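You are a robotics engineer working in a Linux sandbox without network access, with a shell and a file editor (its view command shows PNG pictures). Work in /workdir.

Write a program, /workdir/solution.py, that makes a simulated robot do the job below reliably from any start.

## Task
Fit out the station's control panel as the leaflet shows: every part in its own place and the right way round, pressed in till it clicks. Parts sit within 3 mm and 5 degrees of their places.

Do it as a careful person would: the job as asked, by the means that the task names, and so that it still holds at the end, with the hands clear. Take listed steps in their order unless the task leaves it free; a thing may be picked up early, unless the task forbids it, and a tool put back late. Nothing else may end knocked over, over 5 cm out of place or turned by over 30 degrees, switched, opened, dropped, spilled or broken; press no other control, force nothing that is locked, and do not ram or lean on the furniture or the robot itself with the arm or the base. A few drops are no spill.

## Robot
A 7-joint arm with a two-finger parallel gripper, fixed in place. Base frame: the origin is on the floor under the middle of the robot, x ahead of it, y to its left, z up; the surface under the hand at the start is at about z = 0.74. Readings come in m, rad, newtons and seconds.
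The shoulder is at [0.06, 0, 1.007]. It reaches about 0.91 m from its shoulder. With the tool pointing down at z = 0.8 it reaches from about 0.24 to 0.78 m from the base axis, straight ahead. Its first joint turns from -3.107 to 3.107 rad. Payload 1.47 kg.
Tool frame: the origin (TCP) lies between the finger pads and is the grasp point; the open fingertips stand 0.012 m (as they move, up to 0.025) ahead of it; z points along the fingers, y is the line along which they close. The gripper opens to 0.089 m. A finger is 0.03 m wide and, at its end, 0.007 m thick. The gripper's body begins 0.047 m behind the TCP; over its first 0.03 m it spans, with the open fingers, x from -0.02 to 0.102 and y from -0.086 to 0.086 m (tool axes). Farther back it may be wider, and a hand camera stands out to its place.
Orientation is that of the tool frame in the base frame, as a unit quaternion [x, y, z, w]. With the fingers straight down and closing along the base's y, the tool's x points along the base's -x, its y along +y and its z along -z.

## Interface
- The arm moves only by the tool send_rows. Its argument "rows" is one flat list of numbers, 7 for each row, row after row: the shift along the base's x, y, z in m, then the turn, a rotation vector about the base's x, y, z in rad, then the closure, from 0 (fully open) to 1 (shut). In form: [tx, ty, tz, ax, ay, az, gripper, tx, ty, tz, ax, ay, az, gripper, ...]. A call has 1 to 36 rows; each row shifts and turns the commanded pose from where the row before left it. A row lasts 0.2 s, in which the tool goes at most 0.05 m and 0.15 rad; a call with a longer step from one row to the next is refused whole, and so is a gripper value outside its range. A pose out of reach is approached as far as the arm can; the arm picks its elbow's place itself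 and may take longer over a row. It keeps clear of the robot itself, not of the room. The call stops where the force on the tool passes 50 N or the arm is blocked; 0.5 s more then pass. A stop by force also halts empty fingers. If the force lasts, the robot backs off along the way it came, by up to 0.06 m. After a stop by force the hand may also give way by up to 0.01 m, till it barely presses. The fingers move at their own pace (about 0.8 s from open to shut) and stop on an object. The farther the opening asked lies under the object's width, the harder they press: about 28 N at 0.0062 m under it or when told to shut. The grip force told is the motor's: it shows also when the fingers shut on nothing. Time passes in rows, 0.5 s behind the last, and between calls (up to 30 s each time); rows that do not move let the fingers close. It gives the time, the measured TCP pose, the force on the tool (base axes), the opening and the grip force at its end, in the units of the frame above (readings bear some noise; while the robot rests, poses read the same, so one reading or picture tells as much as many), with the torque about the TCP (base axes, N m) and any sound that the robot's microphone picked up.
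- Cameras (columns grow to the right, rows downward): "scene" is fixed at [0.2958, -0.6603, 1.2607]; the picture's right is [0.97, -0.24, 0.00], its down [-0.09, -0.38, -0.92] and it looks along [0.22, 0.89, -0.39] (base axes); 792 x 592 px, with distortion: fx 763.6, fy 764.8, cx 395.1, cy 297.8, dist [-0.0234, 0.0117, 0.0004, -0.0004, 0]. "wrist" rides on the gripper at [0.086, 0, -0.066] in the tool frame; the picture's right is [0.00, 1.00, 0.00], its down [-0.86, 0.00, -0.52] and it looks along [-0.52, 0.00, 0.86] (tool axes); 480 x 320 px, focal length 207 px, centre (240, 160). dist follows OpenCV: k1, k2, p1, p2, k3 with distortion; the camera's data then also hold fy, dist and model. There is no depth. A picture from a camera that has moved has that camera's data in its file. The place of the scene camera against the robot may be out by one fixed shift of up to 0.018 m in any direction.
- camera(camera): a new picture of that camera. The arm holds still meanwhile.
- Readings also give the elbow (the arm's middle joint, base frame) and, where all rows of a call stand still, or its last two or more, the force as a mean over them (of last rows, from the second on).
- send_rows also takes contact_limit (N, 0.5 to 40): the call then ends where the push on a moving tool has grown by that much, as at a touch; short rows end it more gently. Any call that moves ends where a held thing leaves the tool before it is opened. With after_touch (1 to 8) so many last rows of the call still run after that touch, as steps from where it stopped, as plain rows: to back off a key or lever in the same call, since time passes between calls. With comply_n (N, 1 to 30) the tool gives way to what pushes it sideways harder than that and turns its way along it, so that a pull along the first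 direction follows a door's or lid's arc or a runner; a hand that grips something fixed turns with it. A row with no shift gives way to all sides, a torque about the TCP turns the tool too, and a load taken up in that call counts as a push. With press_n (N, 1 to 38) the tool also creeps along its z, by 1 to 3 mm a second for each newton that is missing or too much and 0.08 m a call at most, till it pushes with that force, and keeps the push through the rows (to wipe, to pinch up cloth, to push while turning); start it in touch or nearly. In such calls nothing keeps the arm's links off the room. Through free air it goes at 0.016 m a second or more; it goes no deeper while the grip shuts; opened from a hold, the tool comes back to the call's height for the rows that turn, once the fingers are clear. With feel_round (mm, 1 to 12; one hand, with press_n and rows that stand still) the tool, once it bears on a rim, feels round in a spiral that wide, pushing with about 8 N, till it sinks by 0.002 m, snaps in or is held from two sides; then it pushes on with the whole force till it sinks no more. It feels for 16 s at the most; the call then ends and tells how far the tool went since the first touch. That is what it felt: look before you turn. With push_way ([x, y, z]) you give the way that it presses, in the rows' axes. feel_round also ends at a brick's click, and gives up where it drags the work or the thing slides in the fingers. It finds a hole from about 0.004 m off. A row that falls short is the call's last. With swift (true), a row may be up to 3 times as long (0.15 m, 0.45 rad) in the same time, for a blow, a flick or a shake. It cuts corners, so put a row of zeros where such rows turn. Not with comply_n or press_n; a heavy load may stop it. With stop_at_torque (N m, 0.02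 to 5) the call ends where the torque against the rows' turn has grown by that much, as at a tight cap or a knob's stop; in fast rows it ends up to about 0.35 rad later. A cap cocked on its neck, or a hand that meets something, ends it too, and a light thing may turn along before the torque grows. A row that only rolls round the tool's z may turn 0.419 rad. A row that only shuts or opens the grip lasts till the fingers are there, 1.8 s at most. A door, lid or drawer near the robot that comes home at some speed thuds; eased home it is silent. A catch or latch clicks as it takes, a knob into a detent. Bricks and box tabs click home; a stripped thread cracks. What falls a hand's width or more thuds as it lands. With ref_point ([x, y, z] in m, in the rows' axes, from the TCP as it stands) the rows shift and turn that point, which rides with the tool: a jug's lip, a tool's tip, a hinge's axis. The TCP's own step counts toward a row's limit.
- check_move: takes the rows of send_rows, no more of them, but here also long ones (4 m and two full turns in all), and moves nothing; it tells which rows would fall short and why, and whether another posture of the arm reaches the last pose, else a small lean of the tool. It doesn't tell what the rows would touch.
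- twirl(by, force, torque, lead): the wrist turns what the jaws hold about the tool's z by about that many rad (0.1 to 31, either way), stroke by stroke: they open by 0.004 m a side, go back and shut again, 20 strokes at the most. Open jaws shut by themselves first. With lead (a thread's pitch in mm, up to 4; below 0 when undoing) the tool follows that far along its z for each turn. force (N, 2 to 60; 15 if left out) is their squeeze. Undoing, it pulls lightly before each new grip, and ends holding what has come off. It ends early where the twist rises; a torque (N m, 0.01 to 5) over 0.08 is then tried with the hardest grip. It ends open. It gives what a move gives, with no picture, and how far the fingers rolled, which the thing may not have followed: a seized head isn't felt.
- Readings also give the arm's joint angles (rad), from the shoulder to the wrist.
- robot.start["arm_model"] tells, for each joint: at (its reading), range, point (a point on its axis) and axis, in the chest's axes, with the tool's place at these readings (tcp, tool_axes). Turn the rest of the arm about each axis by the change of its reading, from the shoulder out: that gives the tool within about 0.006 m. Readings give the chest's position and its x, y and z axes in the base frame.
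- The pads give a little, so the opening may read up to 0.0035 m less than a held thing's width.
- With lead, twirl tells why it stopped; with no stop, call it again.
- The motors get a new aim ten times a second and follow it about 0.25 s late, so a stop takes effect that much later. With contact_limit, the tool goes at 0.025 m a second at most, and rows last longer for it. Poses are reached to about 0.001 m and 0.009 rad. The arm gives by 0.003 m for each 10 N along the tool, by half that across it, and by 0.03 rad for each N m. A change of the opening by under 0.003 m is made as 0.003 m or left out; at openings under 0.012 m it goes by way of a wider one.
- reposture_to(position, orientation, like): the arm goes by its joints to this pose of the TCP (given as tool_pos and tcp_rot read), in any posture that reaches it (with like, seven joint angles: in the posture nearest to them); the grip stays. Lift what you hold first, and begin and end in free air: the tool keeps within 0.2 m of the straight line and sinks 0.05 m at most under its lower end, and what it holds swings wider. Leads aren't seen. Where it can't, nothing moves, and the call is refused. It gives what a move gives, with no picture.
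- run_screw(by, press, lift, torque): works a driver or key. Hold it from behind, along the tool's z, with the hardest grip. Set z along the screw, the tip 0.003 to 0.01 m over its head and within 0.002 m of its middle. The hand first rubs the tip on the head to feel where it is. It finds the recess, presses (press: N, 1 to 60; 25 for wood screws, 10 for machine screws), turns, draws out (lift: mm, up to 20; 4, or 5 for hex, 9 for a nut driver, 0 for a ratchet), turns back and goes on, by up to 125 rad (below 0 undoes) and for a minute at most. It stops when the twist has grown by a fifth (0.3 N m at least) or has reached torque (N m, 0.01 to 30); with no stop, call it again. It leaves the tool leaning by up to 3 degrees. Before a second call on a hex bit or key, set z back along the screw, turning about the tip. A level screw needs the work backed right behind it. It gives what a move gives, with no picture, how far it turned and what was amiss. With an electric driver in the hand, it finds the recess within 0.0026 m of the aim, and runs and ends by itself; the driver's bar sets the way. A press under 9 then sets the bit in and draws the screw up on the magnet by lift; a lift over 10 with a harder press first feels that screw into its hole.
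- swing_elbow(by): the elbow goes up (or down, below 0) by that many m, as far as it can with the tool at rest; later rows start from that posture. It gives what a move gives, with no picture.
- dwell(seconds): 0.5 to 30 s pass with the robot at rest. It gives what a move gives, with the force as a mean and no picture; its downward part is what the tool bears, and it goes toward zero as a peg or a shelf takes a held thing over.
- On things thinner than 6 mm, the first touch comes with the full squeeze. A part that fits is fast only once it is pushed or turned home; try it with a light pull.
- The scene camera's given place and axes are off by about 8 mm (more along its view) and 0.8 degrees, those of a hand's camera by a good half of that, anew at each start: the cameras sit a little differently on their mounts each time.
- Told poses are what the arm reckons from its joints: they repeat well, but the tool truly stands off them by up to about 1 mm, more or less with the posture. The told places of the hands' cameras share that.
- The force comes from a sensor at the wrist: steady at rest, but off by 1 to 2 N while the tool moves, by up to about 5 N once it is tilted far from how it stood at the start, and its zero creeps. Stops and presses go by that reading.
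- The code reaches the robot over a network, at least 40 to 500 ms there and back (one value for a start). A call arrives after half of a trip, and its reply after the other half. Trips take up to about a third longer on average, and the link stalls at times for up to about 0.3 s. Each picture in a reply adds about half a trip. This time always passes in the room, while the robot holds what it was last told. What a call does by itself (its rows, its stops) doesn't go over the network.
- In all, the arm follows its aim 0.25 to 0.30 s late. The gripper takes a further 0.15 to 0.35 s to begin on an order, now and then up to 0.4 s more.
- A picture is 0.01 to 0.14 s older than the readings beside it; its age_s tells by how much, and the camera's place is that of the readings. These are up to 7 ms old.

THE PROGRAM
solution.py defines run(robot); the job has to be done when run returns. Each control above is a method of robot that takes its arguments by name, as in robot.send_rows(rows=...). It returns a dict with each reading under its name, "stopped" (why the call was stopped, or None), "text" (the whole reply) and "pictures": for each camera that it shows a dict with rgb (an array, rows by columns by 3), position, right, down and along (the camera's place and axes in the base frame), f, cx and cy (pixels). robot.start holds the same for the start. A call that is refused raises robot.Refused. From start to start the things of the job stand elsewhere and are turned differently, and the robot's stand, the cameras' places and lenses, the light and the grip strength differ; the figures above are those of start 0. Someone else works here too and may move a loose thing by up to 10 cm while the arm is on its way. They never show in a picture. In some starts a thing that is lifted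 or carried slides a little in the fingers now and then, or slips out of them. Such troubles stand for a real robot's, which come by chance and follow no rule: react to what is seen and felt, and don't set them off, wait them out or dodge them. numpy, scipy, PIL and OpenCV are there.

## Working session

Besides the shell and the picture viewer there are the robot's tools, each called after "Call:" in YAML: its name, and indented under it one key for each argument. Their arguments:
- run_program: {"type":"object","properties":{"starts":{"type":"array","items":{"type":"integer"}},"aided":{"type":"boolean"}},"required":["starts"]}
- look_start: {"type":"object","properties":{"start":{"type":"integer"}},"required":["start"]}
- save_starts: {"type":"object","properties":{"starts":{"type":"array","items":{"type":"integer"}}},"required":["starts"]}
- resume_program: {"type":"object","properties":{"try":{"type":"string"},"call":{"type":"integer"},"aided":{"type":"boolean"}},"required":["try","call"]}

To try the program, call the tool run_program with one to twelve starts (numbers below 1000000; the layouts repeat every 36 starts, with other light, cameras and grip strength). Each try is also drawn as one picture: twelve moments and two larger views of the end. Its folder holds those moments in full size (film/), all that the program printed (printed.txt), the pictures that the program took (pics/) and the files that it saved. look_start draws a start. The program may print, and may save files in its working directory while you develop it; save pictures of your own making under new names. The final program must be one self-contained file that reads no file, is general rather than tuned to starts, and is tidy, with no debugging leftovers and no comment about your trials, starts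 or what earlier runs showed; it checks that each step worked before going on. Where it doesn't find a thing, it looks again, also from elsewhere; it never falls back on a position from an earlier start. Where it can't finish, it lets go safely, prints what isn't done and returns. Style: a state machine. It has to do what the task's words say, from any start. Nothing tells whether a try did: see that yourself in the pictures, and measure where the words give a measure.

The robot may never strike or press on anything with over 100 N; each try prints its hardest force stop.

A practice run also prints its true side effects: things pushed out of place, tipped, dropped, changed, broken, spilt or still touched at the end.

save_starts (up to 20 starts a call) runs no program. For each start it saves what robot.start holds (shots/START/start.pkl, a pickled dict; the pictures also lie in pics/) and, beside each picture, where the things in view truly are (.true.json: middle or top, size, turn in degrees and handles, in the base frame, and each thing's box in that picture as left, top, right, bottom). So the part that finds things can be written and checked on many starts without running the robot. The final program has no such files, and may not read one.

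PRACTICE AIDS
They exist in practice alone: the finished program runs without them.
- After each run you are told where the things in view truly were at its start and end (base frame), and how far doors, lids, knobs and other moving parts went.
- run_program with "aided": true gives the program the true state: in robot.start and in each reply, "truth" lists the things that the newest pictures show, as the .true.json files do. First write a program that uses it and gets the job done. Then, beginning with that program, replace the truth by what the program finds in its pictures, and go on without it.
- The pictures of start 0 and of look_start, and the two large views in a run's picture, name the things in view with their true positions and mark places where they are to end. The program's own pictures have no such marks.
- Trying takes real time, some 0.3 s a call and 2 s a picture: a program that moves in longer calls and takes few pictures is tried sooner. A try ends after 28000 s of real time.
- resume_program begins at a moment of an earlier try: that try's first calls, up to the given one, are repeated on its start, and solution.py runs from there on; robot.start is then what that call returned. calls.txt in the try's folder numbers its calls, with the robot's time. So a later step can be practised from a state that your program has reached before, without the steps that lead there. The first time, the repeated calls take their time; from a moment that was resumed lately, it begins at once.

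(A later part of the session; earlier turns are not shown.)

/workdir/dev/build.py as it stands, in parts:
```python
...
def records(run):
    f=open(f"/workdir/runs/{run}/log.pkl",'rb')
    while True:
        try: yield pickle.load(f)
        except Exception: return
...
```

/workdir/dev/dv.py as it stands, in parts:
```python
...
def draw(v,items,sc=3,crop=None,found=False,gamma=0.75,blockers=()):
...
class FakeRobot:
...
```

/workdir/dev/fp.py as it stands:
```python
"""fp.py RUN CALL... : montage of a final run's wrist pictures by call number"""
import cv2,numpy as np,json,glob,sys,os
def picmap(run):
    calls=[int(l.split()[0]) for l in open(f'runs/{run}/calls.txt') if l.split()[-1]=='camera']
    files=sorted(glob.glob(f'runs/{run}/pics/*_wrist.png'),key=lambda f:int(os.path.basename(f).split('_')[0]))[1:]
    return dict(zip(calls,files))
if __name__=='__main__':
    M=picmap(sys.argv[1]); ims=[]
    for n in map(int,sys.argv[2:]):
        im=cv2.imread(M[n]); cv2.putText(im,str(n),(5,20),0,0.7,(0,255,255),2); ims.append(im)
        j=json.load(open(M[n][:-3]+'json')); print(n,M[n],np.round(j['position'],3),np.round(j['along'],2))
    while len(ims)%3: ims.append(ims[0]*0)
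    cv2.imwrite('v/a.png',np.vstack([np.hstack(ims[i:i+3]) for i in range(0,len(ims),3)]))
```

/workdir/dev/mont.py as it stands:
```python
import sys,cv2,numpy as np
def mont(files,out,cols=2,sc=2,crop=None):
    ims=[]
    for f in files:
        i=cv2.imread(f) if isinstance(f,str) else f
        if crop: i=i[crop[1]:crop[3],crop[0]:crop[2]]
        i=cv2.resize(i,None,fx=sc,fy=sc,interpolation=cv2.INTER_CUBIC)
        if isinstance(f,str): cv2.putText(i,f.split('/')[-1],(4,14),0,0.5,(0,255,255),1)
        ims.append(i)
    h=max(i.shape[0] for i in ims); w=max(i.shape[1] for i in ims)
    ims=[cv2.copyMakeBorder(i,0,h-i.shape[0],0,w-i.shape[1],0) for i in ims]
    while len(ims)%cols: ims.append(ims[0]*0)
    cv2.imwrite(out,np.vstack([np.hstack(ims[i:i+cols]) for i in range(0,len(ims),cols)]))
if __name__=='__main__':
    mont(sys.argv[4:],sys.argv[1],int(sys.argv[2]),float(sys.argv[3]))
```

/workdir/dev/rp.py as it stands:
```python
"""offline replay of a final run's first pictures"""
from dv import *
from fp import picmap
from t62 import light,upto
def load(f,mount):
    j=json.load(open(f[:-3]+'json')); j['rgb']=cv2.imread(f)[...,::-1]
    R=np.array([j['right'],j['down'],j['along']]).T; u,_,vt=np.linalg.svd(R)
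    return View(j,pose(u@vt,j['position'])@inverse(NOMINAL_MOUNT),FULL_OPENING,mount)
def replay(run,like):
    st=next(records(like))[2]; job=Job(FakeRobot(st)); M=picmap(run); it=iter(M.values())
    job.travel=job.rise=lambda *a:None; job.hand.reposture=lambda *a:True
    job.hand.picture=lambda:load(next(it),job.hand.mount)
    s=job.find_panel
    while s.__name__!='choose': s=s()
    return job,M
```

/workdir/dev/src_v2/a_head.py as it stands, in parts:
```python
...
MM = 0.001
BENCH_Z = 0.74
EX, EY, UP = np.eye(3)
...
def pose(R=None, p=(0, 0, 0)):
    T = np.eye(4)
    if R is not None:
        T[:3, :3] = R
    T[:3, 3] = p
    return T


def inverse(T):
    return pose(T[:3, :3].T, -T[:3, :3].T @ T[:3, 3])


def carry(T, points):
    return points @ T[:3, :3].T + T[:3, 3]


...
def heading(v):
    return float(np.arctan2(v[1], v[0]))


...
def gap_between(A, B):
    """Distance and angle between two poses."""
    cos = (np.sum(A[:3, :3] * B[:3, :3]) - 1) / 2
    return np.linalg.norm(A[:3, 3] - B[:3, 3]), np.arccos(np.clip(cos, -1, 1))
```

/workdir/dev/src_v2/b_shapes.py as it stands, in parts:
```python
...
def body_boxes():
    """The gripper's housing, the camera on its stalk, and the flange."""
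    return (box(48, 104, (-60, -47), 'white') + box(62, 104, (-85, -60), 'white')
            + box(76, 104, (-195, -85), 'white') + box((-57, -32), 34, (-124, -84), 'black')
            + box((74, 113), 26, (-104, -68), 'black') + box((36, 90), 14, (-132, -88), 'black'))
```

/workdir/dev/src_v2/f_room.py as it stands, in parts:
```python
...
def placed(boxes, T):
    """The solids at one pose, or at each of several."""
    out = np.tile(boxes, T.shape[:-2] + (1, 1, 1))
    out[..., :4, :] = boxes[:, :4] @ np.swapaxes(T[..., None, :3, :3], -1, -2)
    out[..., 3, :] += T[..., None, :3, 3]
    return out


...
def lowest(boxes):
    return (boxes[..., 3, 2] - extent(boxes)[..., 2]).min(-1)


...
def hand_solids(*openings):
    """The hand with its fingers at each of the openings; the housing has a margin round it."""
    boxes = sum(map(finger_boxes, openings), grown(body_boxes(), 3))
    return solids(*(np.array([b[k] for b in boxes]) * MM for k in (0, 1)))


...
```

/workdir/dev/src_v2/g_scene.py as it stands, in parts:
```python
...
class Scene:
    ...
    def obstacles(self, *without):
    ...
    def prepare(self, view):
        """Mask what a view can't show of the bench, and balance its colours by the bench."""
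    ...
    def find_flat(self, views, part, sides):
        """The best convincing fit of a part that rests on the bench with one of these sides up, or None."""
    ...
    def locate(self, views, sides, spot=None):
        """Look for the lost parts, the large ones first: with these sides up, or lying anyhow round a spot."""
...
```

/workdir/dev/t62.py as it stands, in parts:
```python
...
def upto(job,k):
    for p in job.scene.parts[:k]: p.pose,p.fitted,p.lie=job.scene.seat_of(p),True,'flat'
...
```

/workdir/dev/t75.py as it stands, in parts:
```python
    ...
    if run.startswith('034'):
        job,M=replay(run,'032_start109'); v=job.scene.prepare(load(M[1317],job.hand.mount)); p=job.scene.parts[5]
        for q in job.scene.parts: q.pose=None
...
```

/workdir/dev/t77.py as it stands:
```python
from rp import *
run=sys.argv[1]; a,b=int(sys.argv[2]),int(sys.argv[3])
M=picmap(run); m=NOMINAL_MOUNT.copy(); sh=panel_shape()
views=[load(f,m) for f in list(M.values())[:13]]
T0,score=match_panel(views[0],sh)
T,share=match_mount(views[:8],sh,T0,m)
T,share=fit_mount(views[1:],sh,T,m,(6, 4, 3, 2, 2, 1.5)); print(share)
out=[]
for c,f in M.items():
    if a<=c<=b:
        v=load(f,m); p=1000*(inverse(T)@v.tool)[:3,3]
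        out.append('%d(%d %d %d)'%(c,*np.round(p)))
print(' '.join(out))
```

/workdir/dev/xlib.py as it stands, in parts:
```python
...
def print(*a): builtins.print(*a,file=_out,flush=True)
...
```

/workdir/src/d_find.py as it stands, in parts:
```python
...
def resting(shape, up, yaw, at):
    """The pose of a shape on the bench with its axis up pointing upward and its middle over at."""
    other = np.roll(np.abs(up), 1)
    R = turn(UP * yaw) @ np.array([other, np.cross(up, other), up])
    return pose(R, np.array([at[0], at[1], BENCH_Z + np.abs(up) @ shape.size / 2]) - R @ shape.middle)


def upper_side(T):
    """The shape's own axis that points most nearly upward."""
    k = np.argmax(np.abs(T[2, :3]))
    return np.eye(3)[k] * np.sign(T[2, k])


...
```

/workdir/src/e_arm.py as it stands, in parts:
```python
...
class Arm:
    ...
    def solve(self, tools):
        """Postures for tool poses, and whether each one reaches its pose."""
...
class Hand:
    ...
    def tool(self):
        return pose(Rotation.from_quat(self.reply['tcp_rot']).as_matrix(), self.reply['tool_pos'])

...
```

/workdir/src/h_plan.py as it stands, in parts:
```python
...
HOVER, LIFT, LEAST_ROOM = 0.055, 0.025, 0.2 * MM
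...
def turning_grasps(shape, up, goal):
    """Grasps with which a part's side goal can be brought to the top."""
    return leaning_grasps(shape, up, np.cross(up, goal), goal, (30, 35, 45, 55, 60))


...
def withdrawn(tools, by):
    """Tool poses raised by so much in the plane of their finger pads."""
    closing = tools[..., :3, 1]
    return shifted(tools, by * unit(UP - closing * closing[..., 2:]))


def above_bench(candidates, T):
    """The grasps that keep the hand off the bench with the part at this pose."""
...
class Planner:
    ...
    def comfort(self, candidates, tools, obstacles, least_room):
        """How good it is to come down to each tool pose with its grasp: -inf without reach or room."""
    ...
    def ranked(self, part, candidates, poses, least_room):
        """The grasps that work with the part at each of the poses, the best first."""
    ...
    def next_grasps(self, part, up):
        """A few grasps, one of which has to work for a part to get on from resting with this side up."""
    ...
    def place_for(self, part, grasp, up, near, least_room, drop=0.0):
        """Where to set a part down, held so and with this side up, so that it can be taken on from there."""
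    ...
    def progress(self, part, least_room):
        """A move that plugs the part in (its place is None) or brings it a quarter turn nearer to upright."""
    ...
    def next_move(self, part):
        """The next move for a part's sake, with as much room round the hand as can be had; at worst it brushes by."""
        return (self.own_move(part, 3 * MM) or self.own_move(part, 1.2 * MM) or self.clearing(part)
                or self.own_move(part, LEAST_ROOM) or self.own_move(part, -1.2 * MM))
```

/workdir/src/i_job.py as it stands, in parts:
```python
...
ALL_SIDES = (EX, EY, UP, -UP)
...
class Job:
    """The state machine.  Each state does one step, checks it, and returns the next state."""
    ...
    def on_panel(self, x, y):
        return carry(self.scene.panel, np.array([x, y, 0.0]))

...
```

View /workdir/v/a.png

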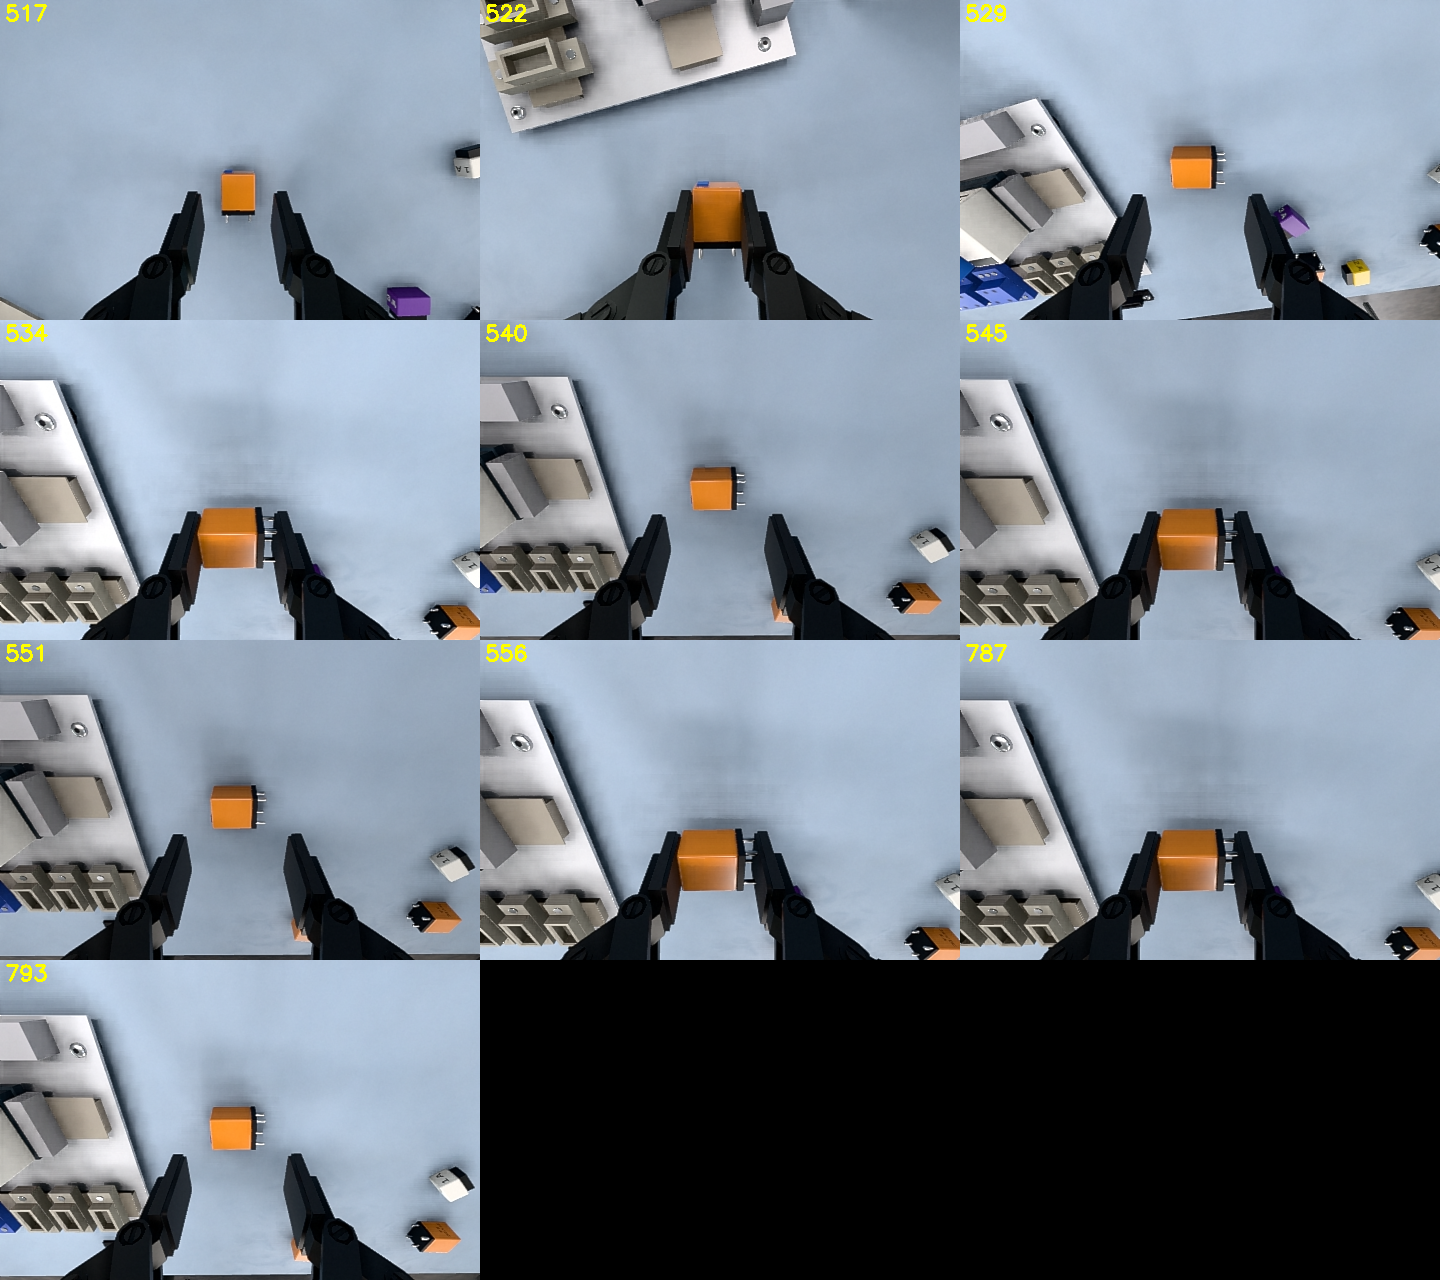

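```bash
cd /workdir && cat src/h_plan.py
```

```text
# ---------------------------------------------------------------- planning

HOVER, LIFT, LEAST_ROOM = 0.055, 0.025, 0.2 * MM
WELL_INSIDE, ELBOW_ROOM = 0.2, 0.1
GAPS = ((0.007, 0.6), (0.0035, 0))
LEANS = (0, -10, 10, -20, 20, -27, 27, -35, 35, -50, 50)
SIDES = (UP, EX, -EX, EY, -EY, -UP)
Grasp = namedtuple('Grasp', 'tool width opening hold dip', defaults=[0.0])
Move = namedtuple('Move', 'part grasp place')


def grasps(shape, closing, approaches, leeway=9):
    """Grasps in a part's frame that close along one of its axes, up to about leeway (mm) off its middle.

    hold tells how well the pads cover the part.
    """
    lo, hi = shape.lo[0], shape.hi[0]
    centre, width = np.where(closing, shape.middle, (lo + hi) / 2), np.abs(closing) @ shape.size
    face = (lo + hi) / 2 + (hi - lo) * ((np.indices((9, 9, 9)).reshape(3, -1).T + 0.5) / 9 - 0.5)
    face_area = np.prod((hi - lo)[closing == 0])
    tips = MM * np.array([(side, 0, depth) for side in range(-leeway, leeway + 1, 3)
                          for depth in np.arange(-leeway - 1.5, 11, 1.5)])
    out = []
    for approach, across in itertools.product(approaches, (closing, -closing)):
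        R = np.array([np.cross(across, approach), across, approach]).T
        x, _, z = ((face - centre) @ R - tips[:, None]).transpose(2, 0, 1)
        covered = np.sqrt(face_area * np.mean((np.abs(x) < 0.014) & (z < 0) & (z > -0.036), 1))
        inside = tips[:, 2] - ((shape.corners - centre) @ approach).min()
        for tip, size in zip(tips[inside < 0.04], covered[inside < 0.04]):
            if size > 0.008:
                tool = pose(R, centre + R @ tip - approach * fingertip_reach(width))
                hold = 2 * min(size / 0.024, 1) - abs(tip[0]) / 0.03
                out += [Grasp(tool, width, width + 2 * gap, hold + bonus) for gap, bonus in GAPS]
    return out


def pinches(shape, up, closing, approaches):
    """Grasps of a card by its edges: from just over it, the fingertips dip till they touch what it lies on."""
    width, face, out = np.abs(closing) @ shape.size, EY * np.sign(up[1]), []
    for approach, across in itertools.product(approaches, (closing, -closing)):
        R = np.array([np.cross(across, approach), across, approach]).T
        tilt = R[:, 0] @ face
        to_corner = -0.0155 * np.sign(tilt) * R[:, 0] * (abs(tilt) > 0.1)
        corner = shape.middle + 0.6 * to_corner * (1, 0, 1) + face * (shape.size[1] / 2 + MM)
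        tool = pose(R, corner - to_corner - approach * fingertip_reach(width))
        out += [Grasp(tool, width, width + 2 * gap, bonus - abs(tilt), shape.size[1] + 2 * MM) for gap, bonus in GAPS]
    return out


def leaning_grasps(shape, up, closing, toward, degrees, leeway=9):
    """Grasps that come from the part's upper side, leaning by so many degrees toward another side."""
    approaches = [-up * np.cos(a) - toward * np.sin(a) for a in np.radians(degrees)]
    if shape.size[1] < 0.005 and abs(up[1]) > 0.7:
        return pinches(shape, up, closing, approaches)
    return grasps(shape, closing, approaches, leeway)


def turning_grasps(shape, up, goal):
    """Grasps with which a part's side goal can be brought to the top."""
    return leaning_grasps(shape, up, np.cross(up, goal), goal, (30, 35, 45, 55, 60))


def shifting_grasps(shape, up, leeway):
    """Grasps from above of a part that has this direction of its own pointing upward."""
    out = []
    for closing in np.eye(3)[np.abs(up) < 0.72]:
        top = unit(up - closing * (up @ closing))
        out += leaning_grasps(shape, top, closing, np.cross(top, closing), LEANS, leeway)
    return out


def withdrawn(tools, by):
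    """Tool poses raised by so much in the plane of their finger pads."""
    closing = tools[..., :3, 1]
    return shifted(tools, by * unit(UP - closing * closing[..., 2:]))


def above_bench(candidates, T):
    """The grasps that keep the hand off the bench with the part at this pose."""
    tools = T @ np.array([grasp.tool for grasp in candidates])
    kinds, keep = np.array([grasp.opening for grasp in candidates]), np.zeros(len(candidates), bool)
    for opening in np.unique(kinds):
        same = kinds == opening
        boxes = placed(hand_solids(opening, candidates[np.argmax(same)].width), tools[same])
        keep[same] = lowest(boxes) > BENCH_Z + 2 * MM
    return list(itertools.compress(candidates, keep))


class Planner:
    """Chooses grasps, and places on the bench."""

    def __init__(self, arm, scene):
        self.arm, self.scene = arm, scene

    def comfort(self, candidates, tools, obstacles, least_room):
        """How good it is to come down to each tool pose with its grasp: -inf without reach or room."""
        postures, reached = self.arm.solve(tools)
        reached &= self.arm.solve(withdrawn(tools, HOVER))[1]
        kinds, room = np.array([grasp.opening for grasp in candidates]), np.full(len(tools), -1.0)
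        for opening in np.unique(kinds[reached]):
            same = reached & (kinds == opening)
            boxes = with_arm(self.arm, postures[same], hand_solids(opening, candidates[np.argmax(same)].width))
            room[same] = np.minimum(clearance(boxes, obstacles), lowest(boxes[:, :len(body_boxes())]) - BENCH_Z)
        return np.where(room > least_room, 2 * np.minimum(room / 0.01, 1) - strain(postures), -np.inf)

    def ranked(self, part, candidates, poses, least_room):
        """The grasps that work with the part at each of the poses, the best first."""
        obstacles = self.scene.obstacles(part)
        for T in poses:
            candidates = candidates and above_bench(candidates, T)
        if not candidates:
            return []
        tools = np.array([grasp.tool for grasp in candidates])
        merit = np.array([grasp.hold for grasp in candidates])
        for T in poses:
            merit += self.comfort(candidates, T @ tools, obstacles, least_room) / len(poses)
        return [candidates[i] for i in np.argsort(-merit) if np.isfinite(merit[i])]

    def works(self, part, grasp, T, least_room=LEAST_ROOM):
        """Whether there is reach and room for a grasp with the part at this pose."""
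        return bool(self.ranked(part, [grasp], [shifted(T, UP * MM)], least_room))

    def plugging_grasps(self, part):
        """Grasps from above, rather with the camera on the side where the panel is still empty."""
        return [grasp._replace(hold=grasp.hold + grasp.tool[0, 0]) for grasp in grasps(part.shape, EY, [-UP])]

    def next_grasps(self, part, up):
        """A few grasps, one of which has to work for a part to get on from resting with this side up."""
        if up @ UP > 0:
            return self.ranked(part, self.plugging_grasps(part), [self.scene.seat_of(part)], MM)[:1]
        goal = EY if up @ UP < 0 else UP
        found = turning_grasps(part.shape, up, goal)
        for side in up, goal:
            found = above_bench(found, resting(part.shape, side, 0, (0, 0)))
        kinds = {tuple(grasp.tool[:3, :3].ravel()): grasp for grasp in sorted(found, key=lambda grasp: grasp.hold)}
        return list(kinds.values())

    def free_spots(self, part, near):
        """Spots with room round them, well inside the bench, in easy reach and not far from a point."""
        scene = self.scene
        points = scene.grid[::4, ::4].reshape(-1, 3)
        points = points[scene.margin_on_bench(points) > 0.045]
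        for spot in scene.shunned[-4:]:
            points = points[np.linalg.norm((points - spot)[:, :2], axis=1) > ELBOW_ROOM]
        radius = np.linalg.norm(points - scene.shoulder, axis=1)
        boxes = scene.obstacles(part)
        local = np.einsum('bij,nbj->nbi', boxes[:, :3], points[:, None] + UP * 0.01 - boxes[:, 3])
        free = np.linalg.norm(np.maximum(np.abs(local) - boxes[:, 4], 0), axis=2).min(1)
        merit = np.minimum(free, 0.09) - 0.12 * np.linalg.norm(points - near, axis=1)
        merit += 0.3 * np.minimum(scene.margin_on_bench(points), WELL_INSIDE)
        merit[free < np.linalg.norm(part.shape.size) / 2] = -np.inf
        order = np.argsort(-merit)[:np.isfinite(merit).sum()]
        rings = [order[(radius[order] > low) & (radius[order] <= low + 0.09)][:9] for low in (0.33, 0.42, 0.51, 0.6)]
        return list(points[np.concatenate(rings)])

    def place_for(self, part, grasp, up, near, least_room, drop=0.0):
        """Where to set a part down, held so and with this side up, so that it can be taken on from there."""
        spots = self.free_spots(part, near)
        if not spots:
            return None
        obstacles, yaws = self.scene.obstacles(part), np.radians(np.arange(0, 360, 15))
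        poses = np.array([resting(part.shape, up, yaw, at) for at in spots for yaw in yaws])
        merit = self.comfort([grasp] * len(poses), shifted(poses, UP * drop) @ grasp.tool, obstacles, least_room)
        poses, merit = poses[np.isfinite(merit)], merit[np.isfinite(merit)]
        if not len(poses):
            return None
        onward = [self.comfort([other] * len(poses), poses @ other.tool, obstacles, least_room)
                  for other in self.next_grasps(part, up)]
        merit += np.max(onward or 0, 0) - 2 * np.linalg.norm(poses[:, :3, 3] - near, axis=1)
        merit += 12 * np.minimum(self.scene.margin_on_bench(poses[:, :3, 3]), WELL_INSIDE)
        return shifted(poses[np.argmax(merit)], UP * drop) if np.isfinite(merit.max()) else None

    def any_place(self, part, grasp, near):
        """Where to set a part down however it is held: upright if possible, and from as low as possible."""
        for drop in 0, 0.002, 0.005, 0.01, 0.02:
            for up in SIDES:
                if above_bench([grasp], shifted(resting(part.shape, up, 0, (0, 0)), UP * drop)):
                    place = self.place_for(part, grasp, up, near, 2 * MM, drop)
                    if place is not None:
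                        return place
        return None

    def setting_down(self, part, candidates, up, least_room):
        candidates = above_bench(candidates, resting(part.shape, up, 0, (0, 0)))
        tried = set()
        for grasp in self.ranked(part, candidates, [part.pose], least_room):
            kind = tuple(grasp.tool[:3, :3].ravel())
            if kind not in tried:
                tried.add(kind)
                place = self.place_for(part, grasp, up, part.middle, 0.006)
                if place is not None:
                    return Move(part, grasp, place)
        return None

    def progress(self, part, least_room):
        """A move that plugs the part in (its place is None) or brings it a quarter turn nearer to upright."""
        up = upper_side(part.pose)
        if up @ UP > 0:
            found = self.ranked(part, self.plugging_grasps(part), [part.pose, self.scene.seat_of(part)], least_room)
            return Move(part, found[0], None) if found else None
        for goal in (EY, -EY, EX, -EX) if up @ UP < 0 else (UP,):
            move = self.setting_down(part, turning_grasps(part.shape, up, goal), goal, least_room)
            if move:
                return move
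        return None

    def shifting(self, part, least_room):
        """A move that takes a part to a free spot as it lies; a perched one may end with any side up."""
        up = part.pose[2, :3] if part.lie == 'perched' else upper_side(part.pose)
        candidates = shifting_grasps(part.shape, up, 9 if least_room > 2 * MM else 21)
        for goal in sorted(SIDES, key=lambda side: -side @ up)[:5 if part.lie == 'perched' else 1]:
            move = self.setting_down(part, candidates, goal, least_room)
            if move:
                return move
        return None

    def own_move(self, part, least_room):
        ways = {'flat': (self.progress, self.shifting), 'perched': (self.shifting,), 'stowed': (self.progress,)}
        return next(filter(None, (way(part, least_room) for way in ways[part.lie])), None)

    def clearing(self, part):
        """A move that takes a close neighbour away from a part."""
        others = [other for other in self.scene.loose if other is not part and other.pose is not None
                  and other.lie != 'stowed' and np.linalg.norm(other.middle - part.middle) < 0.9 * ELBOW_ROOM]
        others.sort(key=lambda other: np.linalg.norm(other.middle - part.middle))
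        self.scene.shunned.append(part.middle)
        return next(filter(None, (self.shifting(other, 2 * MM) for other in others)), None)

    def next_move(self, part):
        """The next move for a part's sake, with as much room round the hand as can be had; at worst it brushes by."""
        return (self.own_move(part, 3 * MM) or self.own_move(part, 1.2 * MM) or self.clearing(part)
                or self.own_move(part, LEAST_ROOM) or self.own_move(part, -1.2 * MM))
```

```bash
cd /workdir && cat > dev/t78.py <<'EOF'
from rp import *
import dv
dv.note=lambda *a:None
run,call,k=sys.argv[1],int(sys.argv[2]),int(sys.argv[3])
job,M=replay(run,'032_start109'); s=job.scene; P=job.planner
print('shoulder',s.shoulder)
old=[p.pose for p in s.parts]
upto(job,k); part=s.parts[k]
v=s.prepare(load(M[call],job.hand.mount)); part.pose=None
spot=job.on_panel(0.245,0.025)
for p in s.parts[k+1:]:
    if p.pose is not None and np.linalg.norm(p.middle-spot)<0.05: p.pose=None
f=s.find_flat([v],part,ALL_SIDES); part.pose=f.pose; print(f.share,part.middle,upper_side(part.pose),np.degrees(heading(part.pose[:3,2])),'r',np.linalg.norm((part.middle-s.shoulder)[:2]))
pickle.dump(([ (p.pose,p.fitted,p.lie) for p in s.parts],{a:getattr(s,a) for a in('panel','leaflet','holder','bench','gain')},job.hand.mount),open(f'/tmp/{run}.pkl','wb'))
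up=upper_side(part.pose)
print('progress',P.progress(part,3*MM))
m=P.next_move(part); print('move',m.place[:3,3],upper_side(m.place),np.degrees(heading(m.place[:3,2])),gap_between(m.place,part.pose))
def table(T,c):
    tools=T@np.array([g.tool for g in c]); q,ok=job.arm.solve(tools); ok2=job.arm.solve(withdrawn(tools,HOVER))[1]
    cf=P.comfort(c,tools,s.obstacles(part),3*MM); kinds={}
    for i,g in enumerate(c): kinds.setdefault(tuple(np.round(tools[i,:3,[0,2]],2).ravel()),[]).append(i)
    for kk,ii in kinds.items(): print('  x',np.array(kk[:3]),'z',np.array(kk[3:]),len(ii),ok[ii].sum(),(ok&ok2)[ii].sum(),round(cf[ii].max(),2),q[ii[0]].round(2))
print('next_grasps at place'); table(m.place,P.next_grasps(part,up))
c=above_bench(above_bench(turning_grasps(part.shape,up,UP),part.pose),resting(part.shape,UP,0,(0,0)))
print('turning at pose'); table(part.pose,c)
for g in P.ranked(part,c,[part.pose],3*MM)[:1]: print(P.place_for(part,g,UP,part.middle,0.006))
EOF
python dev/t78.py 036_start137 470 13; python dev/t78.py 034_start134 540 12
```

```text
shoulder [ 0.0601 -0.      0.74  ]
0.7527536496915501 [0.691  0.2746 0.7507] [1. 0. 0.] 134.51671586280597 r 0.6880498162015827
progress None
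move [0.7077 0.2584 0.751 ] [1. 0. 0.] 135.0 (np.float64(0.001357903701689242), np.float64(0.0084437267505398))
next_grasps at place
  x [-0.58  0.58 -0.57] z [ 0.41 -0.41 -0.82] 1 1 1 -inf [ 0.59  0.92  0.    1.34 -0.78  0.92 -1.26]
  x [ 0.5  -0.5   0.71] z [ 0.5  -0.5  -0.71] 1 1 1 1.94 [ 0.64  0.95  0.    1.33 -0.98  1.    2.04]
  x [-0.5   0.5  -0.71] z [ 0.5  -0.5  -0.71] 1 1 1 -inf [ 0.65  0.93  0.    1.34 -0.97  1.01 -1.1 ]
  x [ 0.35 -0.35  0.87] z [ 0.61 -0.61 -0.5 ] 1 1 1 -inf [ 0.72  1.04  0.    1.28 -1.21  1.17  2.23]
  x [ 0.41 -0.41  0.82] z [ 0.58 -0.58 -0.57] 1 1 1 -inf [ 0.68  1.01  0.    1.3  -1.15  1.11  2.17]
  x [-0.61  0.61 -0.5 ] z [ 0.35 -0.35 -0.87] 1 1 1 -inf [ 0.56  0.91  0.    1.33 -0.67  0.9  -1.37]
turning at pose
  x [-0.61  0.62 -0.5 ] z [ 0.35 -0.36 -0.87] 96 96 96 -inf [ 0.56  0.9   0.    1.32 -0.66  0.92 -1.37]
  x [-0.57  0.58 -0.57] z [ 0.4  -0.41 -0.82] 88 88 88 -inf [ 0.59  0.9   0.    1.33 -0.77  0.94 -1.28]
  x [ 0.5  -0.5   0.71] z [ 0.5  -0.5  -0.71] 62 62 62 1.98 [ 0.67  0.95  0.    1.33 -0.97  1.03  2.06]
  x [-0.5   0.5  -0.71] z [ 0.5  -0.5  -0.71] 8 8 8 -inf [ 0.65  0.93  0.    1.33 -0.97  1.02 -1.1 ]
  x [ 0.4  -0.41  0.82] z [ 0.57 -0.58 -0.57] 56 56 56 -inf [ 0.72  1.    0.    1.3  -1.12  1.14  2.19]
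  x [ 0.35 -0.36  0.87] z [ 0.61 -0.62 -0.5 ] 52 52 52 -inf [ 0.74  1.04  0.    1.28 -1.19  1.2   2.24]
None
shoulder [ 0.0601 -0.      0.74  ]
0.7696290404034763 [0.693  0.2744 0.7507] [1. 0. 0.] 135.44898008375364 r 0.6898192889536549
progress None
move [0.7077 0.2584 0.751 ] [1. 0. 0.] 135.0 (np.float64(0.0011861235530351995), np.float64(0.007839081133156687))
next_grasps at place
  x [-0.58  0.58 -0.57] z [ 0.41 -0.41 -0.82] 1 1 1 -inf [ 0.59  0.92  0.    1.34 -0.78  0.92 -1.26]
  x [ 0.5  -0.5   0.71] z [ 0.5  -0.5  -0.71] 1 1 1 1.95 [ 0.64  0.95  0.    1.33 -0.98  1.    2.04]
  x [-0.5   0.5  -0.71] z [ 0.5  -0.5  -0.71] 1 1 1 -inf [ 0.65  0.93  0.    1.34 -0.97  1.01 -1.1 ]
  x [ 0.35 -0.35  0.87] z [ 0.61 -0.61 -0.5 ] 1 1 1 -inf [ 0.72  1.04  0.    1.28 -1.21  1.17  2.23]
  x [ 0.41 -0.41  0.82] z [ 0.58 -0.58 -0.57] 1 1 1 -inf [ 0.68  1.01  0.    1.3  -1.15  1.11  2.17]
  x [-0.61  0.61 -0.5 ] z [ 0.35 -0.35 -0.87] 1 1 1 -inf [ 0.56  0.91  0.    1.33 -0.67  0.9  -1.37]
turning at pose
  x [-0.62  0.61 -0.5 ] z [ 0.36 -0.35 -0.87] 96 96 96 -inf [ 0.56  0.9   0.    1.33 -0.67  0.9  -1.39]
  x [-0.58  0.57 -0.57] z [ 0.41 -0.4  -0.82] 88 88 88 -inf [ 0.59  0.9   0.    1.34 -0.78  0.93 -1.29]
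  x [ 0.5  -0.5   0.71] z [ 0.5  -0.5  -0.71] 62 62 62 1.99 [ 0.66  0.94  0.    1.34 -0.98  1.01  2.06]
  x [-0.5   0.5  -0.71] z [ 0.5  -0.5  -0.71] 8 8 8 -inf [ 0.65  0.93  0.    1.34 -0.98  1.01 -1.11]
  x [ 0.41 -0.4   0.82] z [ 0.58 -0.57 -0.57] 56 56 56 -inf [ 0.71  1.    0.    1.32 -1.14  1.12  2.19]
  x [ 0.36 -0.35  0.87] z [ 0.62 -0.61 -0.5 ] 52 52 52 -inf [ 0.74  1.04  0.    1.29 -1.21  1.18  2.24]
None
```

```bash
cd /workdir && cat > dev/t79.py <<'EOF'
from rp import *
import dv
dv.note=lambda *a:None
def state(run):
    st=next(records('032_start109'))[2]; job=Job(FakeRobot(st)); parts,sc,m=pickle.load(open(f'/tmp/{run}.pkl','rb'))
    vars(job.scene).update(sc); job.hand.mount[:]=m
    for p,(a,b,c) in zip(job.scene.parts,parts): p.pose,p.fitted,p.lie=a,b,c
    return job
if __name__=='__main__':
    job=state('036_start137'); s=job.scene; P=job.planner; part=s.parts[13]; up=upper_side(part.pose)
    c=above_bench(above_bench(turning_grasps(part.shape,up,UP),part.pose),resting(part.shape,UP,0,(0,0)))
    R=P.ranked(part,c,[part.pose],3*MM); print(len(R))
    for g in R[:12]:
        lo=[lowest(placed(hand_solids(g.opening,g.width),(T@g.tool)[None])[:,:len(body_boxes())])[0]-BENCH_Z for T in (part.pose,resting(part.shape,UP,0,(0,0)))]
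        print(round(g.hold,2),g.opening,np.round(1000*g.tool[:3,3],1),np.round(1000*np.array(lo),1),P.place_for(part,g,UP,part.middle,0.006) is not None)
    for g in P.next_grasps(part,up):
        lo=[lowest(placed(hand_solids(g.opening,g.width),(T@g.tool)[None])[:,:len(body_boxes())])[0]-BENCH_Z for T in (part.pose,resting(part.shape,UP,0,(0,0)))]
        print('next',round(g.hold,2),g.opening,np.round(1000*g.tool[:3,3],1),np.round(g.tool[:3,0],2),np.round(1000*np.array(lo),1))
EOF
python dev/t79.py; cat src/f_room.py
```

```text
54
1.82 0.042 [20.7  0.  39.4] [43.4  3.3] False
1.73 0.042 [21.8  0.  40.4] [44.4  4.4] False
1.66 0.042 [22.8  0.  41.5] [45.5  5.4] False
1.56 0.042 [23.9  0.  42.5] [46.5  6.5] True
1.51 0.042 [23.9  0.  38.3] [46.5  2.2] False
1.45 0.042 [24.9  0.  43.6] [47.6  7.5] True
1.43 0.042 [24.9  0.  39.4] [47.6  3.3] False
1.85 0.042 [20.7  0.  43.6] [43.4  7.5] True
1.36 0.042 [26.   0.  44.7] [48.7  8.6] True
1.32 0.042 [26.   0.  40.4] [48.7  4.4] False
1.29 0.042 [27.1  0.  45.7] [49.7  9.7] True
1.73 0.042 [21.8  0.  44.7] [44.4  8.6] True
next 2.08 0.042 [20.3  0.  41.4] [-0.57  0.    0.82] [17.6 38.7]
next 1.92 0.042 [19.6  0.  38.3] [ 0.71  0.   -0.71] [42.3  2.2]
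next 1.29 0.042 [27.1  0.  45.7] [-0.71  0.    0.71] [ 1.6 57.7]
next 1.86 0.042 [16.8  0.  44.3] [ 0.87  0.   -0.5 ] [16.  42.6]
next 1.84 0.042 [18.1  0.  37.4] [ 0.82  0.   -0.57] [26.1 24.1]
next 2.14 0.042 [20.4  0.  35.4] [-0.5   0.    0.87] [29.3 24. ]


# ---------------------------------------------------------------- room to move
# A solid is an oriented box, held as five rows: its three axes, its centre and its half sizes.

AMPLE = 0.02
LYING_HEIGHT = 0.04
LIFTS = np.arange(0, 0.25, 0.01)


def solids(lo, hi):
    lo, hi = np.atleast_2d(lo), np.atleast_2d(hi)
    return np.concatenate([np.tile(np.eye(3), (len(lo), 1, 1)), (lo + hi)[:, None] / 2, (hi - lo)[:, None] / 2], 1)


def placed(boxes, T):
    """The solids at one pose, or at each of several."""
    out = np.tile(boxes, T.shape[:-2] + (1, 1, 1))
    out[..., :4, :] = boxes[:, :4] @ np.swapaxes(T[..., None, :3, :3], -1, -2)
    out[..., 3, :] += T[..., None, :3, 3]
    return out


def extent(boxes):
    """Half sizes along the base's axes."""
    return np.sum(np.abs(boxes[..., :3, :]) * boxes[..., 4, :, None], -2)


def lowest(boxes):
    return (boxes[..., 3, 2] - extent(boxes)[..., 2]).min(-1)


def clearance(moving, fixed):
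    """For each set of moving solids, the least gap to the fixed ones, counted up to AMPLE."""
    near, reach, span = True, extent(moving), extent(fixed)
    for k in range(3):
        near = near & (np.abs(moving[:, :, 3, k, None] - fixed[:, 3, k]) < reach[..., k, None] + span[:, k] + AMPLE)
    which, i, j = np.nonzero(near)
    a, b = moving[which, i], fixed[j]
    crossed = unit(np.cross(a[:, :3, None], b[:, None, :3]).reshape(-1, 9, 3))
    lines = np.concatenate([a[:, :3], b[:, :3], crossed], 1).transpose(0, 2, 1)
    gaps = np.abs((a[:, 3:4] - b[:, 3:4]) @ lines) - sum(c[:, 4:] @ np.abs(c[:, :3] @ lines) for c in (a, b))
    out = np.full(len(moving), AMPLE)
    np.minimum.at(out, which, np.where(np.abs(lines).sum(1) > 0.5, gaps[:, 0], -1).max(1))
    return out


def hand_solids(*openings):
    """The hand with its fingers at each of the openings; the housing has a margin round it."""
    boxes = sum(map(finger_boxes, openings), grown(body_boxes(), 3))
    return solids(*(np.array([b[k] for b in boxes]) * MM for k in (0, 1)))


def with_arm(arm, postures, boxes):
    """The hand's solids at each posture, together with cubes round the wrist and forearm."""
    tools, points, _ = arm.forward(postures)
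    cubes = placed(solids(*np.multiply.outer([-1, 1], np.outer([0.06, 0.055, 0.045, 0.045], np.ones(3)))), tools)
    elbow, wrist = points[:, 3], points[:, 4]
    cubes[:, :, 3] = np.stack([tools[:, :3, 3] - 0.24 * tools[:, :3, 2], wrist,
                               (2 * wrist + elbow) / 3, (wrist + 2 * elbow) / 3], 1)
    return np.concatenate([placed(boxes, tools), cubes], 1)


def cheapest_way(costs):
    """One column for each row of a table, moving by one column at most, with the least sum; or None."""
    totals = [costs[0]]
    for row in costs[1:]:
        totals.append(row + np.minimum(totals[-1], ndimage.minimum_filter1d(totals[-1], 3) + 0.005))
    way = [np.argmin(totals[-1])]
    for total in totals[-2::-1]:
        change = np.abs(np.arange(len(total)) - way[-1])
        way.append(np.argmin(np.where(change > 1, np.inf, total + 0.005 * change)))
    return way[::-1] if np.isfinite(totals[-1].min()) else None


def low_route(arm, start, goal, boxes, fixed):
    """Legs that carry a thing straight and low over whatever lies in its way, or None."""
    first, last = arm.solve([start, goal])[0]
    count = 3 + int(max(np.abs(last - first).max() / 0.05, gap_between(start, goal)[0] / 0.012))
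    sweep = arm.forward(np.linspace(first, last, count))[0]
    line, heights = np.linspace(start[:3, 3], goal[:3, 3], count), min(start[2, 3], goal[2, 3]) + LIFTS
    for straightness in 1, 0.75, 0.5:
        tools = np.repeat(shifted(sweep, straightness * (line - sweep[:, :3, 3]))[:, None], len(heights), 1)
        tools[..., 2, 3] = heights
        postures, reached = arm.solve(tools.reshape(-1, 4, 4))
        swept = with_arm(arm, postures, boxes)
        gaps = np.minimum(clearance(swept, fixed), lowest(swept) - BENCH_Z - 0.006)
        danger = np.where(reached & (gaps > 0.004), 30 * np.maximum(0.75 * AMPLE - gaps, 0), np.inf).reshape(count, -1)
        costs = ndimage.maximum_filter1d(danger, 5, axis=0) + LIFTS
        costs[0, heights < start[2, 3] - 0.005] = costs[-1, heights < goal[2, 3] - 0.005] = np.inf
        way = cheapest_way(costs)
        if way:
            chain = list(tools[np.arange(count), way])
            return [(chain[:1], 0.035)] * bool(way[0]) + [(chain[1:], 0.035), ([goal], 0.035)]
    return None


def high_route(arm, start, goal, boxes, fixed):
    """Legs from one tool pose to another that sweep over the bench at a height that keeps clear, or None."""
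    ends = np.array([start, goal])
    first, last = arm.solve(ends)[0]
    for level, radius in ((0, 1), (0.13, 1), (0.17, 1), (0.21, 1), (0.27, 1), (0.27, 0.5), (0.36, 1), (0.36, 0.42)):
        raised = ends.copy()
        raised[:, 2, 3] = np.maximum(ends[:, 2, 3], BENCH_Z + level)
        out = raised[:, :2, 3] - arm.shoulder[:2]
        raised[:, :2, 3] -= unit(out) * np.maximum(np.linalg.norm(out, axis=1, keepdims=True) - radius, 0)
        corners = [first, *arm.solve(raised)[0], last]
        legs = [np.linspace(a, b, 2 + int(np.abs(b - a).max() / 0.04))
                for a, b in zip(corners, corners[1:]) if np.abs(b - a).max() > 1e-3] or [np.array([first, last])]
        swept = with_arm(arm, np.vstack(legs), boxes)
        gaps = np.minimum(clearance(swept, fixed), lowest(swept) - BENCH_Z - LYING_HEIGHT)
        from_ends = np.arange(len(gaps)) * 0.002
        needed = np.minimum(0.75 * AMPLE, np.minimum(gaps[0] + from_ends, gaps[-1] + from_ends[::-1]) - 2.5 * MM)
        if np.all(gaps >= needed):
            legs = [list(arm.forward(leg[1:])[0]) for leg in legs]
            legs[-1][-1] = goal
            return [(leg, 0.047) for leg in legs]
    return None
```

```bash
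cd /workdir && python dev/t77.py 036_start143 330 700 | cut -c1-3000; python dev/episodes.py 036 0 1
```

```text
0.7928082454073587
333(-1 41 176) 335(198 -46 82) 340(214 -29 54) 347(225 -17 87) 352(267 61 55) 359(250 72 96) 365(31 43 141) 367(31 43 133) 374(31 42 178) 376(259 -136 86) 381(267 61 54) 388(250 71 96) 393(61 43 140) 395(61 43 132) 403(61 41 175) 405(100 -165 109) 418(8 -123 220) 420(-13 -31 229) 427(59 -43 230) 434(108 -76 116) 437(79 -107 121) 439(104 -132 96) 441(61 -172 219) 443(55 -78 229) 445(124 -102 229) 447(108 -76 116) 449(63 -123 116) 451(104 -131 96) 453(63 -171 220) 455(57 -77 229) 462(126 -101 230) 464(115 -85 116) 471(56 -114 116) 473(103 -131 96) 475(63 -172 220) 477(58 -78 229) 484(126 -102 229) 491(92 -131 116) 493(78 -66 117) 495(103 -131 96) 497(58 -170 220) 499(52 -76 230) 506(121 -99 230) 508(110 -78 117) 510(60 -119 117) 512(103 -131 97) 517(228 -46 67) 523(63 -171 219) 525(57 -78 230) 532(126 -102 230) 539(49 -187 220) 541(42 -92 230) 544(111 -114 231) 546(50 -186 220) 548(42 -92 231) 555(111 -114 230) 562(49 -187 220) 565(42 -92 230) 572(111 -115 230) 579(49 -186 220) 582(41 -92 230) 584(111 -115 230) 586(49 -186 220) 588(42 -92 230) 595(111 -115 230) 602(324 -39 88) 607(384 -31 66) 615(399 -45 99) 621(-121 -60 95) 623(-121 -60 86) 632(-121 -64 127) 634(193 -176 86) 639(414 -60 61) 646(400 -47 100) 651(-79 -60 94) 653(-80 -60 89) 662(-80 -65 130) 664(497 -72 88) 669(444 -64 65) 675(434 -46 100) 680(-37 -61 95) 682(-37 -61 87) 691(-38 -65 127) 693(243 -46 87) 698(266 -1 62)
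036_start137 247 []
036_start138 139 [(407, 417, 7), (514, 522, 7)]
036_start139 134 [(188, 190, 1)]
036_start140 158 [(164, 172, 7), (382, 389, 6), (493, 503, 7)]
036_start141 147 [(86, 93, 6), (279, 291, 11)]
036_start142 145 [(145, 153, 7), (447, 454, 6), (610, 617, 6)]
036_start143 183 [(234, 243, 7), (405, 418, 7), (439, 441, 1), (451, 453, 1), (473, 475, 1), (495, 497, 1), (517, 523, 5)]
036_start144 129 []
036_start146 135 []
036_start147 132 []
036_start148 144 [(208, 216, 7)]
036_start173 133 []
```

```bash
cd /workdir && rm -f v/a.png; python dev/fp.py 036_start143 405 418 420 427 434 437 439 451 512 517 523 532 >/dev/null; sed -n '405,420p;512,523p' runs/036_start143/calls.txt | tr '\n' ';'
```

```text
405 825.7 s camera;406 829.5 s send_rows;407 830.9 s send_rows;408 832.0 s send_rows;409 833.0 s swing_elbow;410 833.9 s swing_elbow;411 834.8 s swing_elbow;412 835.7 s swing_elbow;413 836.5 s swing_elbow;414 838.6 s send_rows;415 839.6 s send_rows;416 841.6 s send_rows;417 845.2 s send_rows;418 845.3 s camera;419 848.8 s send_rows;420 848.9 s camera;512 1027.2 s camera;513 1031.0 s send_rows;514 1033.1 s send_rows;515 1034.3 s send_rows;516 1039.0 s send_rows;517 1039.0 s camera;518 1041.3 s send_rows;519 1043.0 s send_rows;520 1044.2 s send_rows;521 1045.9 s send_rows;522 1049.5 s send_rows;523 1049.6 s camera;
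```

View /workdir/v/a.png

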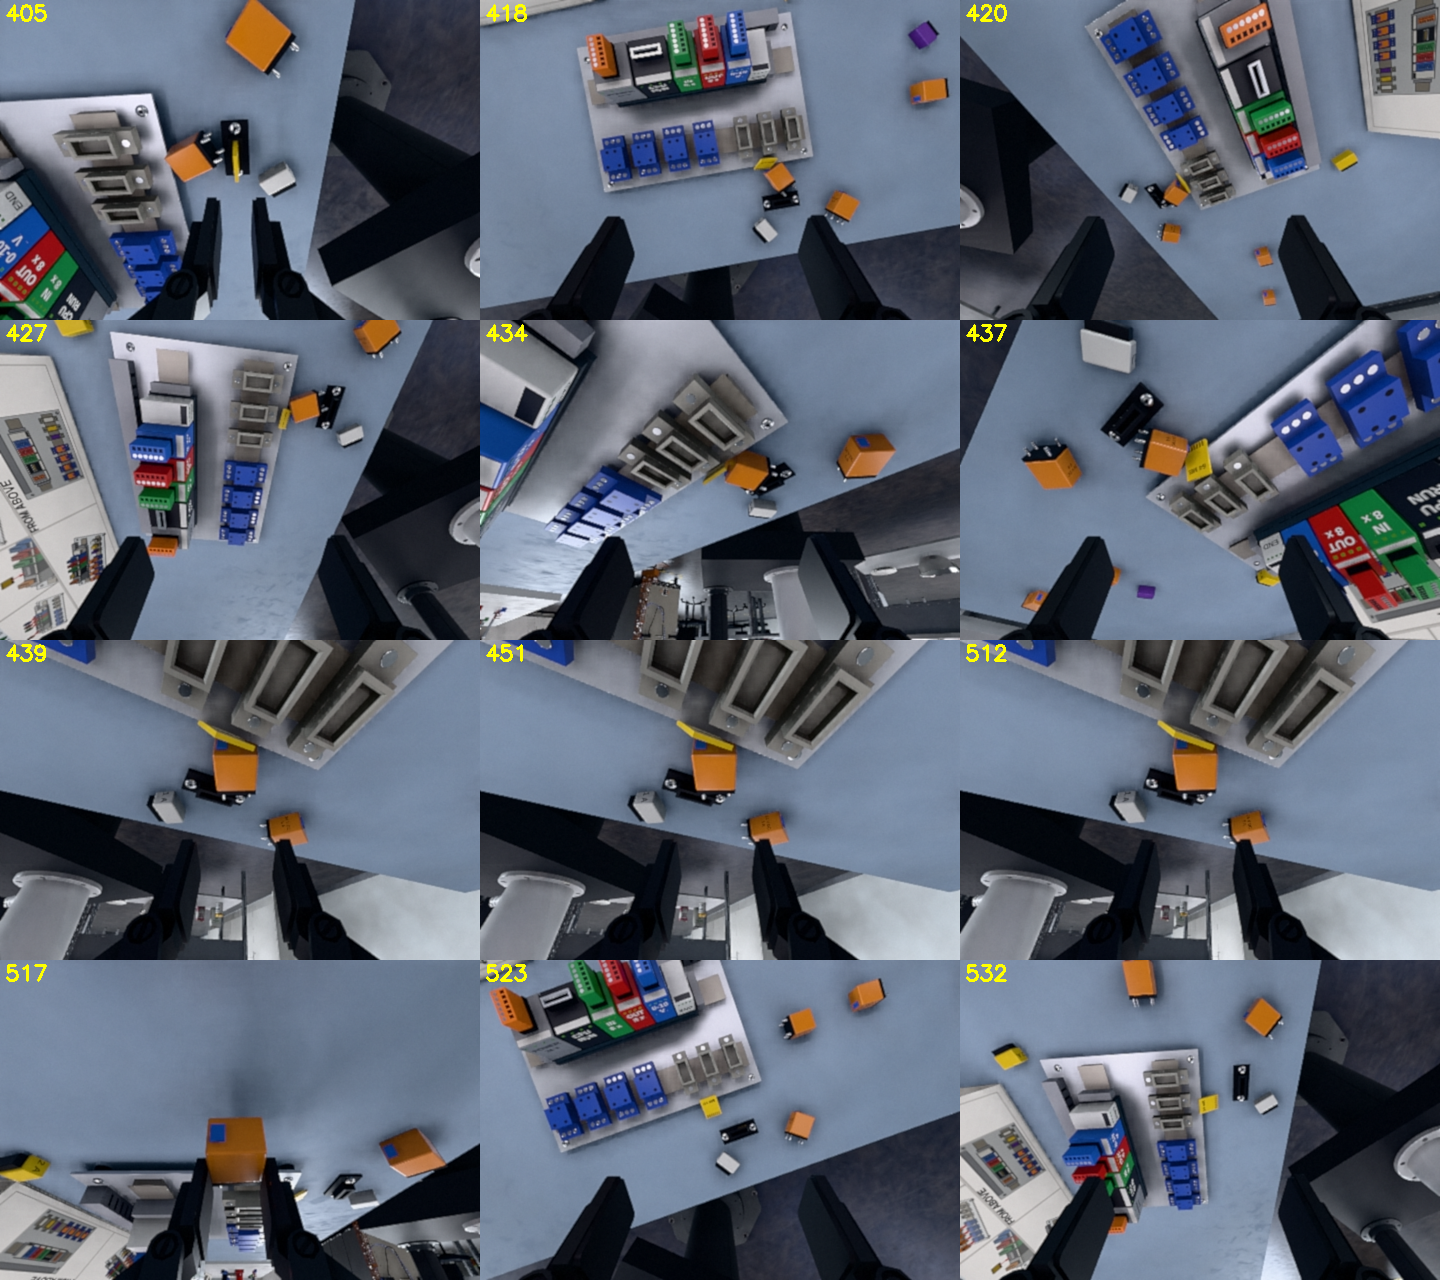

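```bash
cd /workdir && cat > dev/t80.py <<'EOF'
from rp import *
import dv
real=dv.note; dv.note=lambda *a:None
run='036_start143'
job,M=replay(run,'032_start109'); s=job.scene; P=job.planner
upto(job,10); card=s.card; card.pose=None
for p in s.parts[11:15]: p.pose=None
dv.note=real
for calls in (523,525,532),(539,541,544):
    V=[s.prepare(load(M[c],job.hand.mount)) for c in calls]
    spot=np.array([0.436,0.192,0.74]); card.pose=None; card.last_seen=spot
    s.locate(V,ALL_SIDES,spot)
    print(card.lie,card.middle,card.pose[2,:3],carry(inverse(s.panel),card.middle))
pickle.dump(([ (p.pose,p.fitted,p.lie) for p in s.parts],{a:getattr(s,a) for a in('panel','leaflet','holder','bench','gain')},job.hand.mount),open(f'/tmp/{run}.pkl','wb'))
t=time.time(); m=P.next_move(card); print(m and m.part.name,time.time()-t)
ims=[draw(v,[(card.shape,card.pose)],sc=6,crop=400) for v in V]; cv2.imwrite('v/a.png',np.hstack(ims))
print(np.round(1000*carry(inverse(s.panel)@card.pose,card.shape.corners[0]),1))
EOF
rm -f v/a.png; python dev/t80.py
```

```text
flat? relay 1 [0.442, 0.061, 0.751] [1.0, 0.0, 0.0] 2.567 0.878
flat? relay 2 [0.694, 0.041, 0.751] [1.0, 0.0, 0.0] 2.446 0.816
flat? relay 3 [0.58, 0.147, 0.75] [1.0, 0.0, 0.0] 2.542 0.852
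holder [0.421, 0.14, 0.74] 0.51 [1.041, 0.001] [-2.832, -0.001]
flat? memory card [0.426, 0.183, 0.742] [0.0, 1.0, 0.0] 2.869 0.741
ink [174.499, 14.269]
flat [0.4373 0.1944 0.7419] [ 0.      1.     -0.0001] [ 0.073  -0.1128  0.002 ]
holder [0.421, 0.14, 0.74] 0.55 [1.139, 0.001] [-2.813, -0.001]
flat? memory card [0.426, 0.183, 0.742] [0.0, 1.0, 0.0] 2.841 0.754
ink [159.069, 14.416]
flat [0.4372 0.1941 0.742 ] [-0.      1.     -0.0001] [ 0.0732 -0.1132  0.0021]
white fuse carrier 2.0700597763061523
[[  84.7 -129.5    0.6]
 [  85.6  -97.5    0.6]
 [  84.7 -129.5    3.6]
 [  85.6  -97.5    3.6]
 [  60.7 -128.9    0.6]
 [  61.6  -96.9    0.6]
 [  60.7 -128.9    3.6]
 [  61.6  -96.9    3.6]]
```

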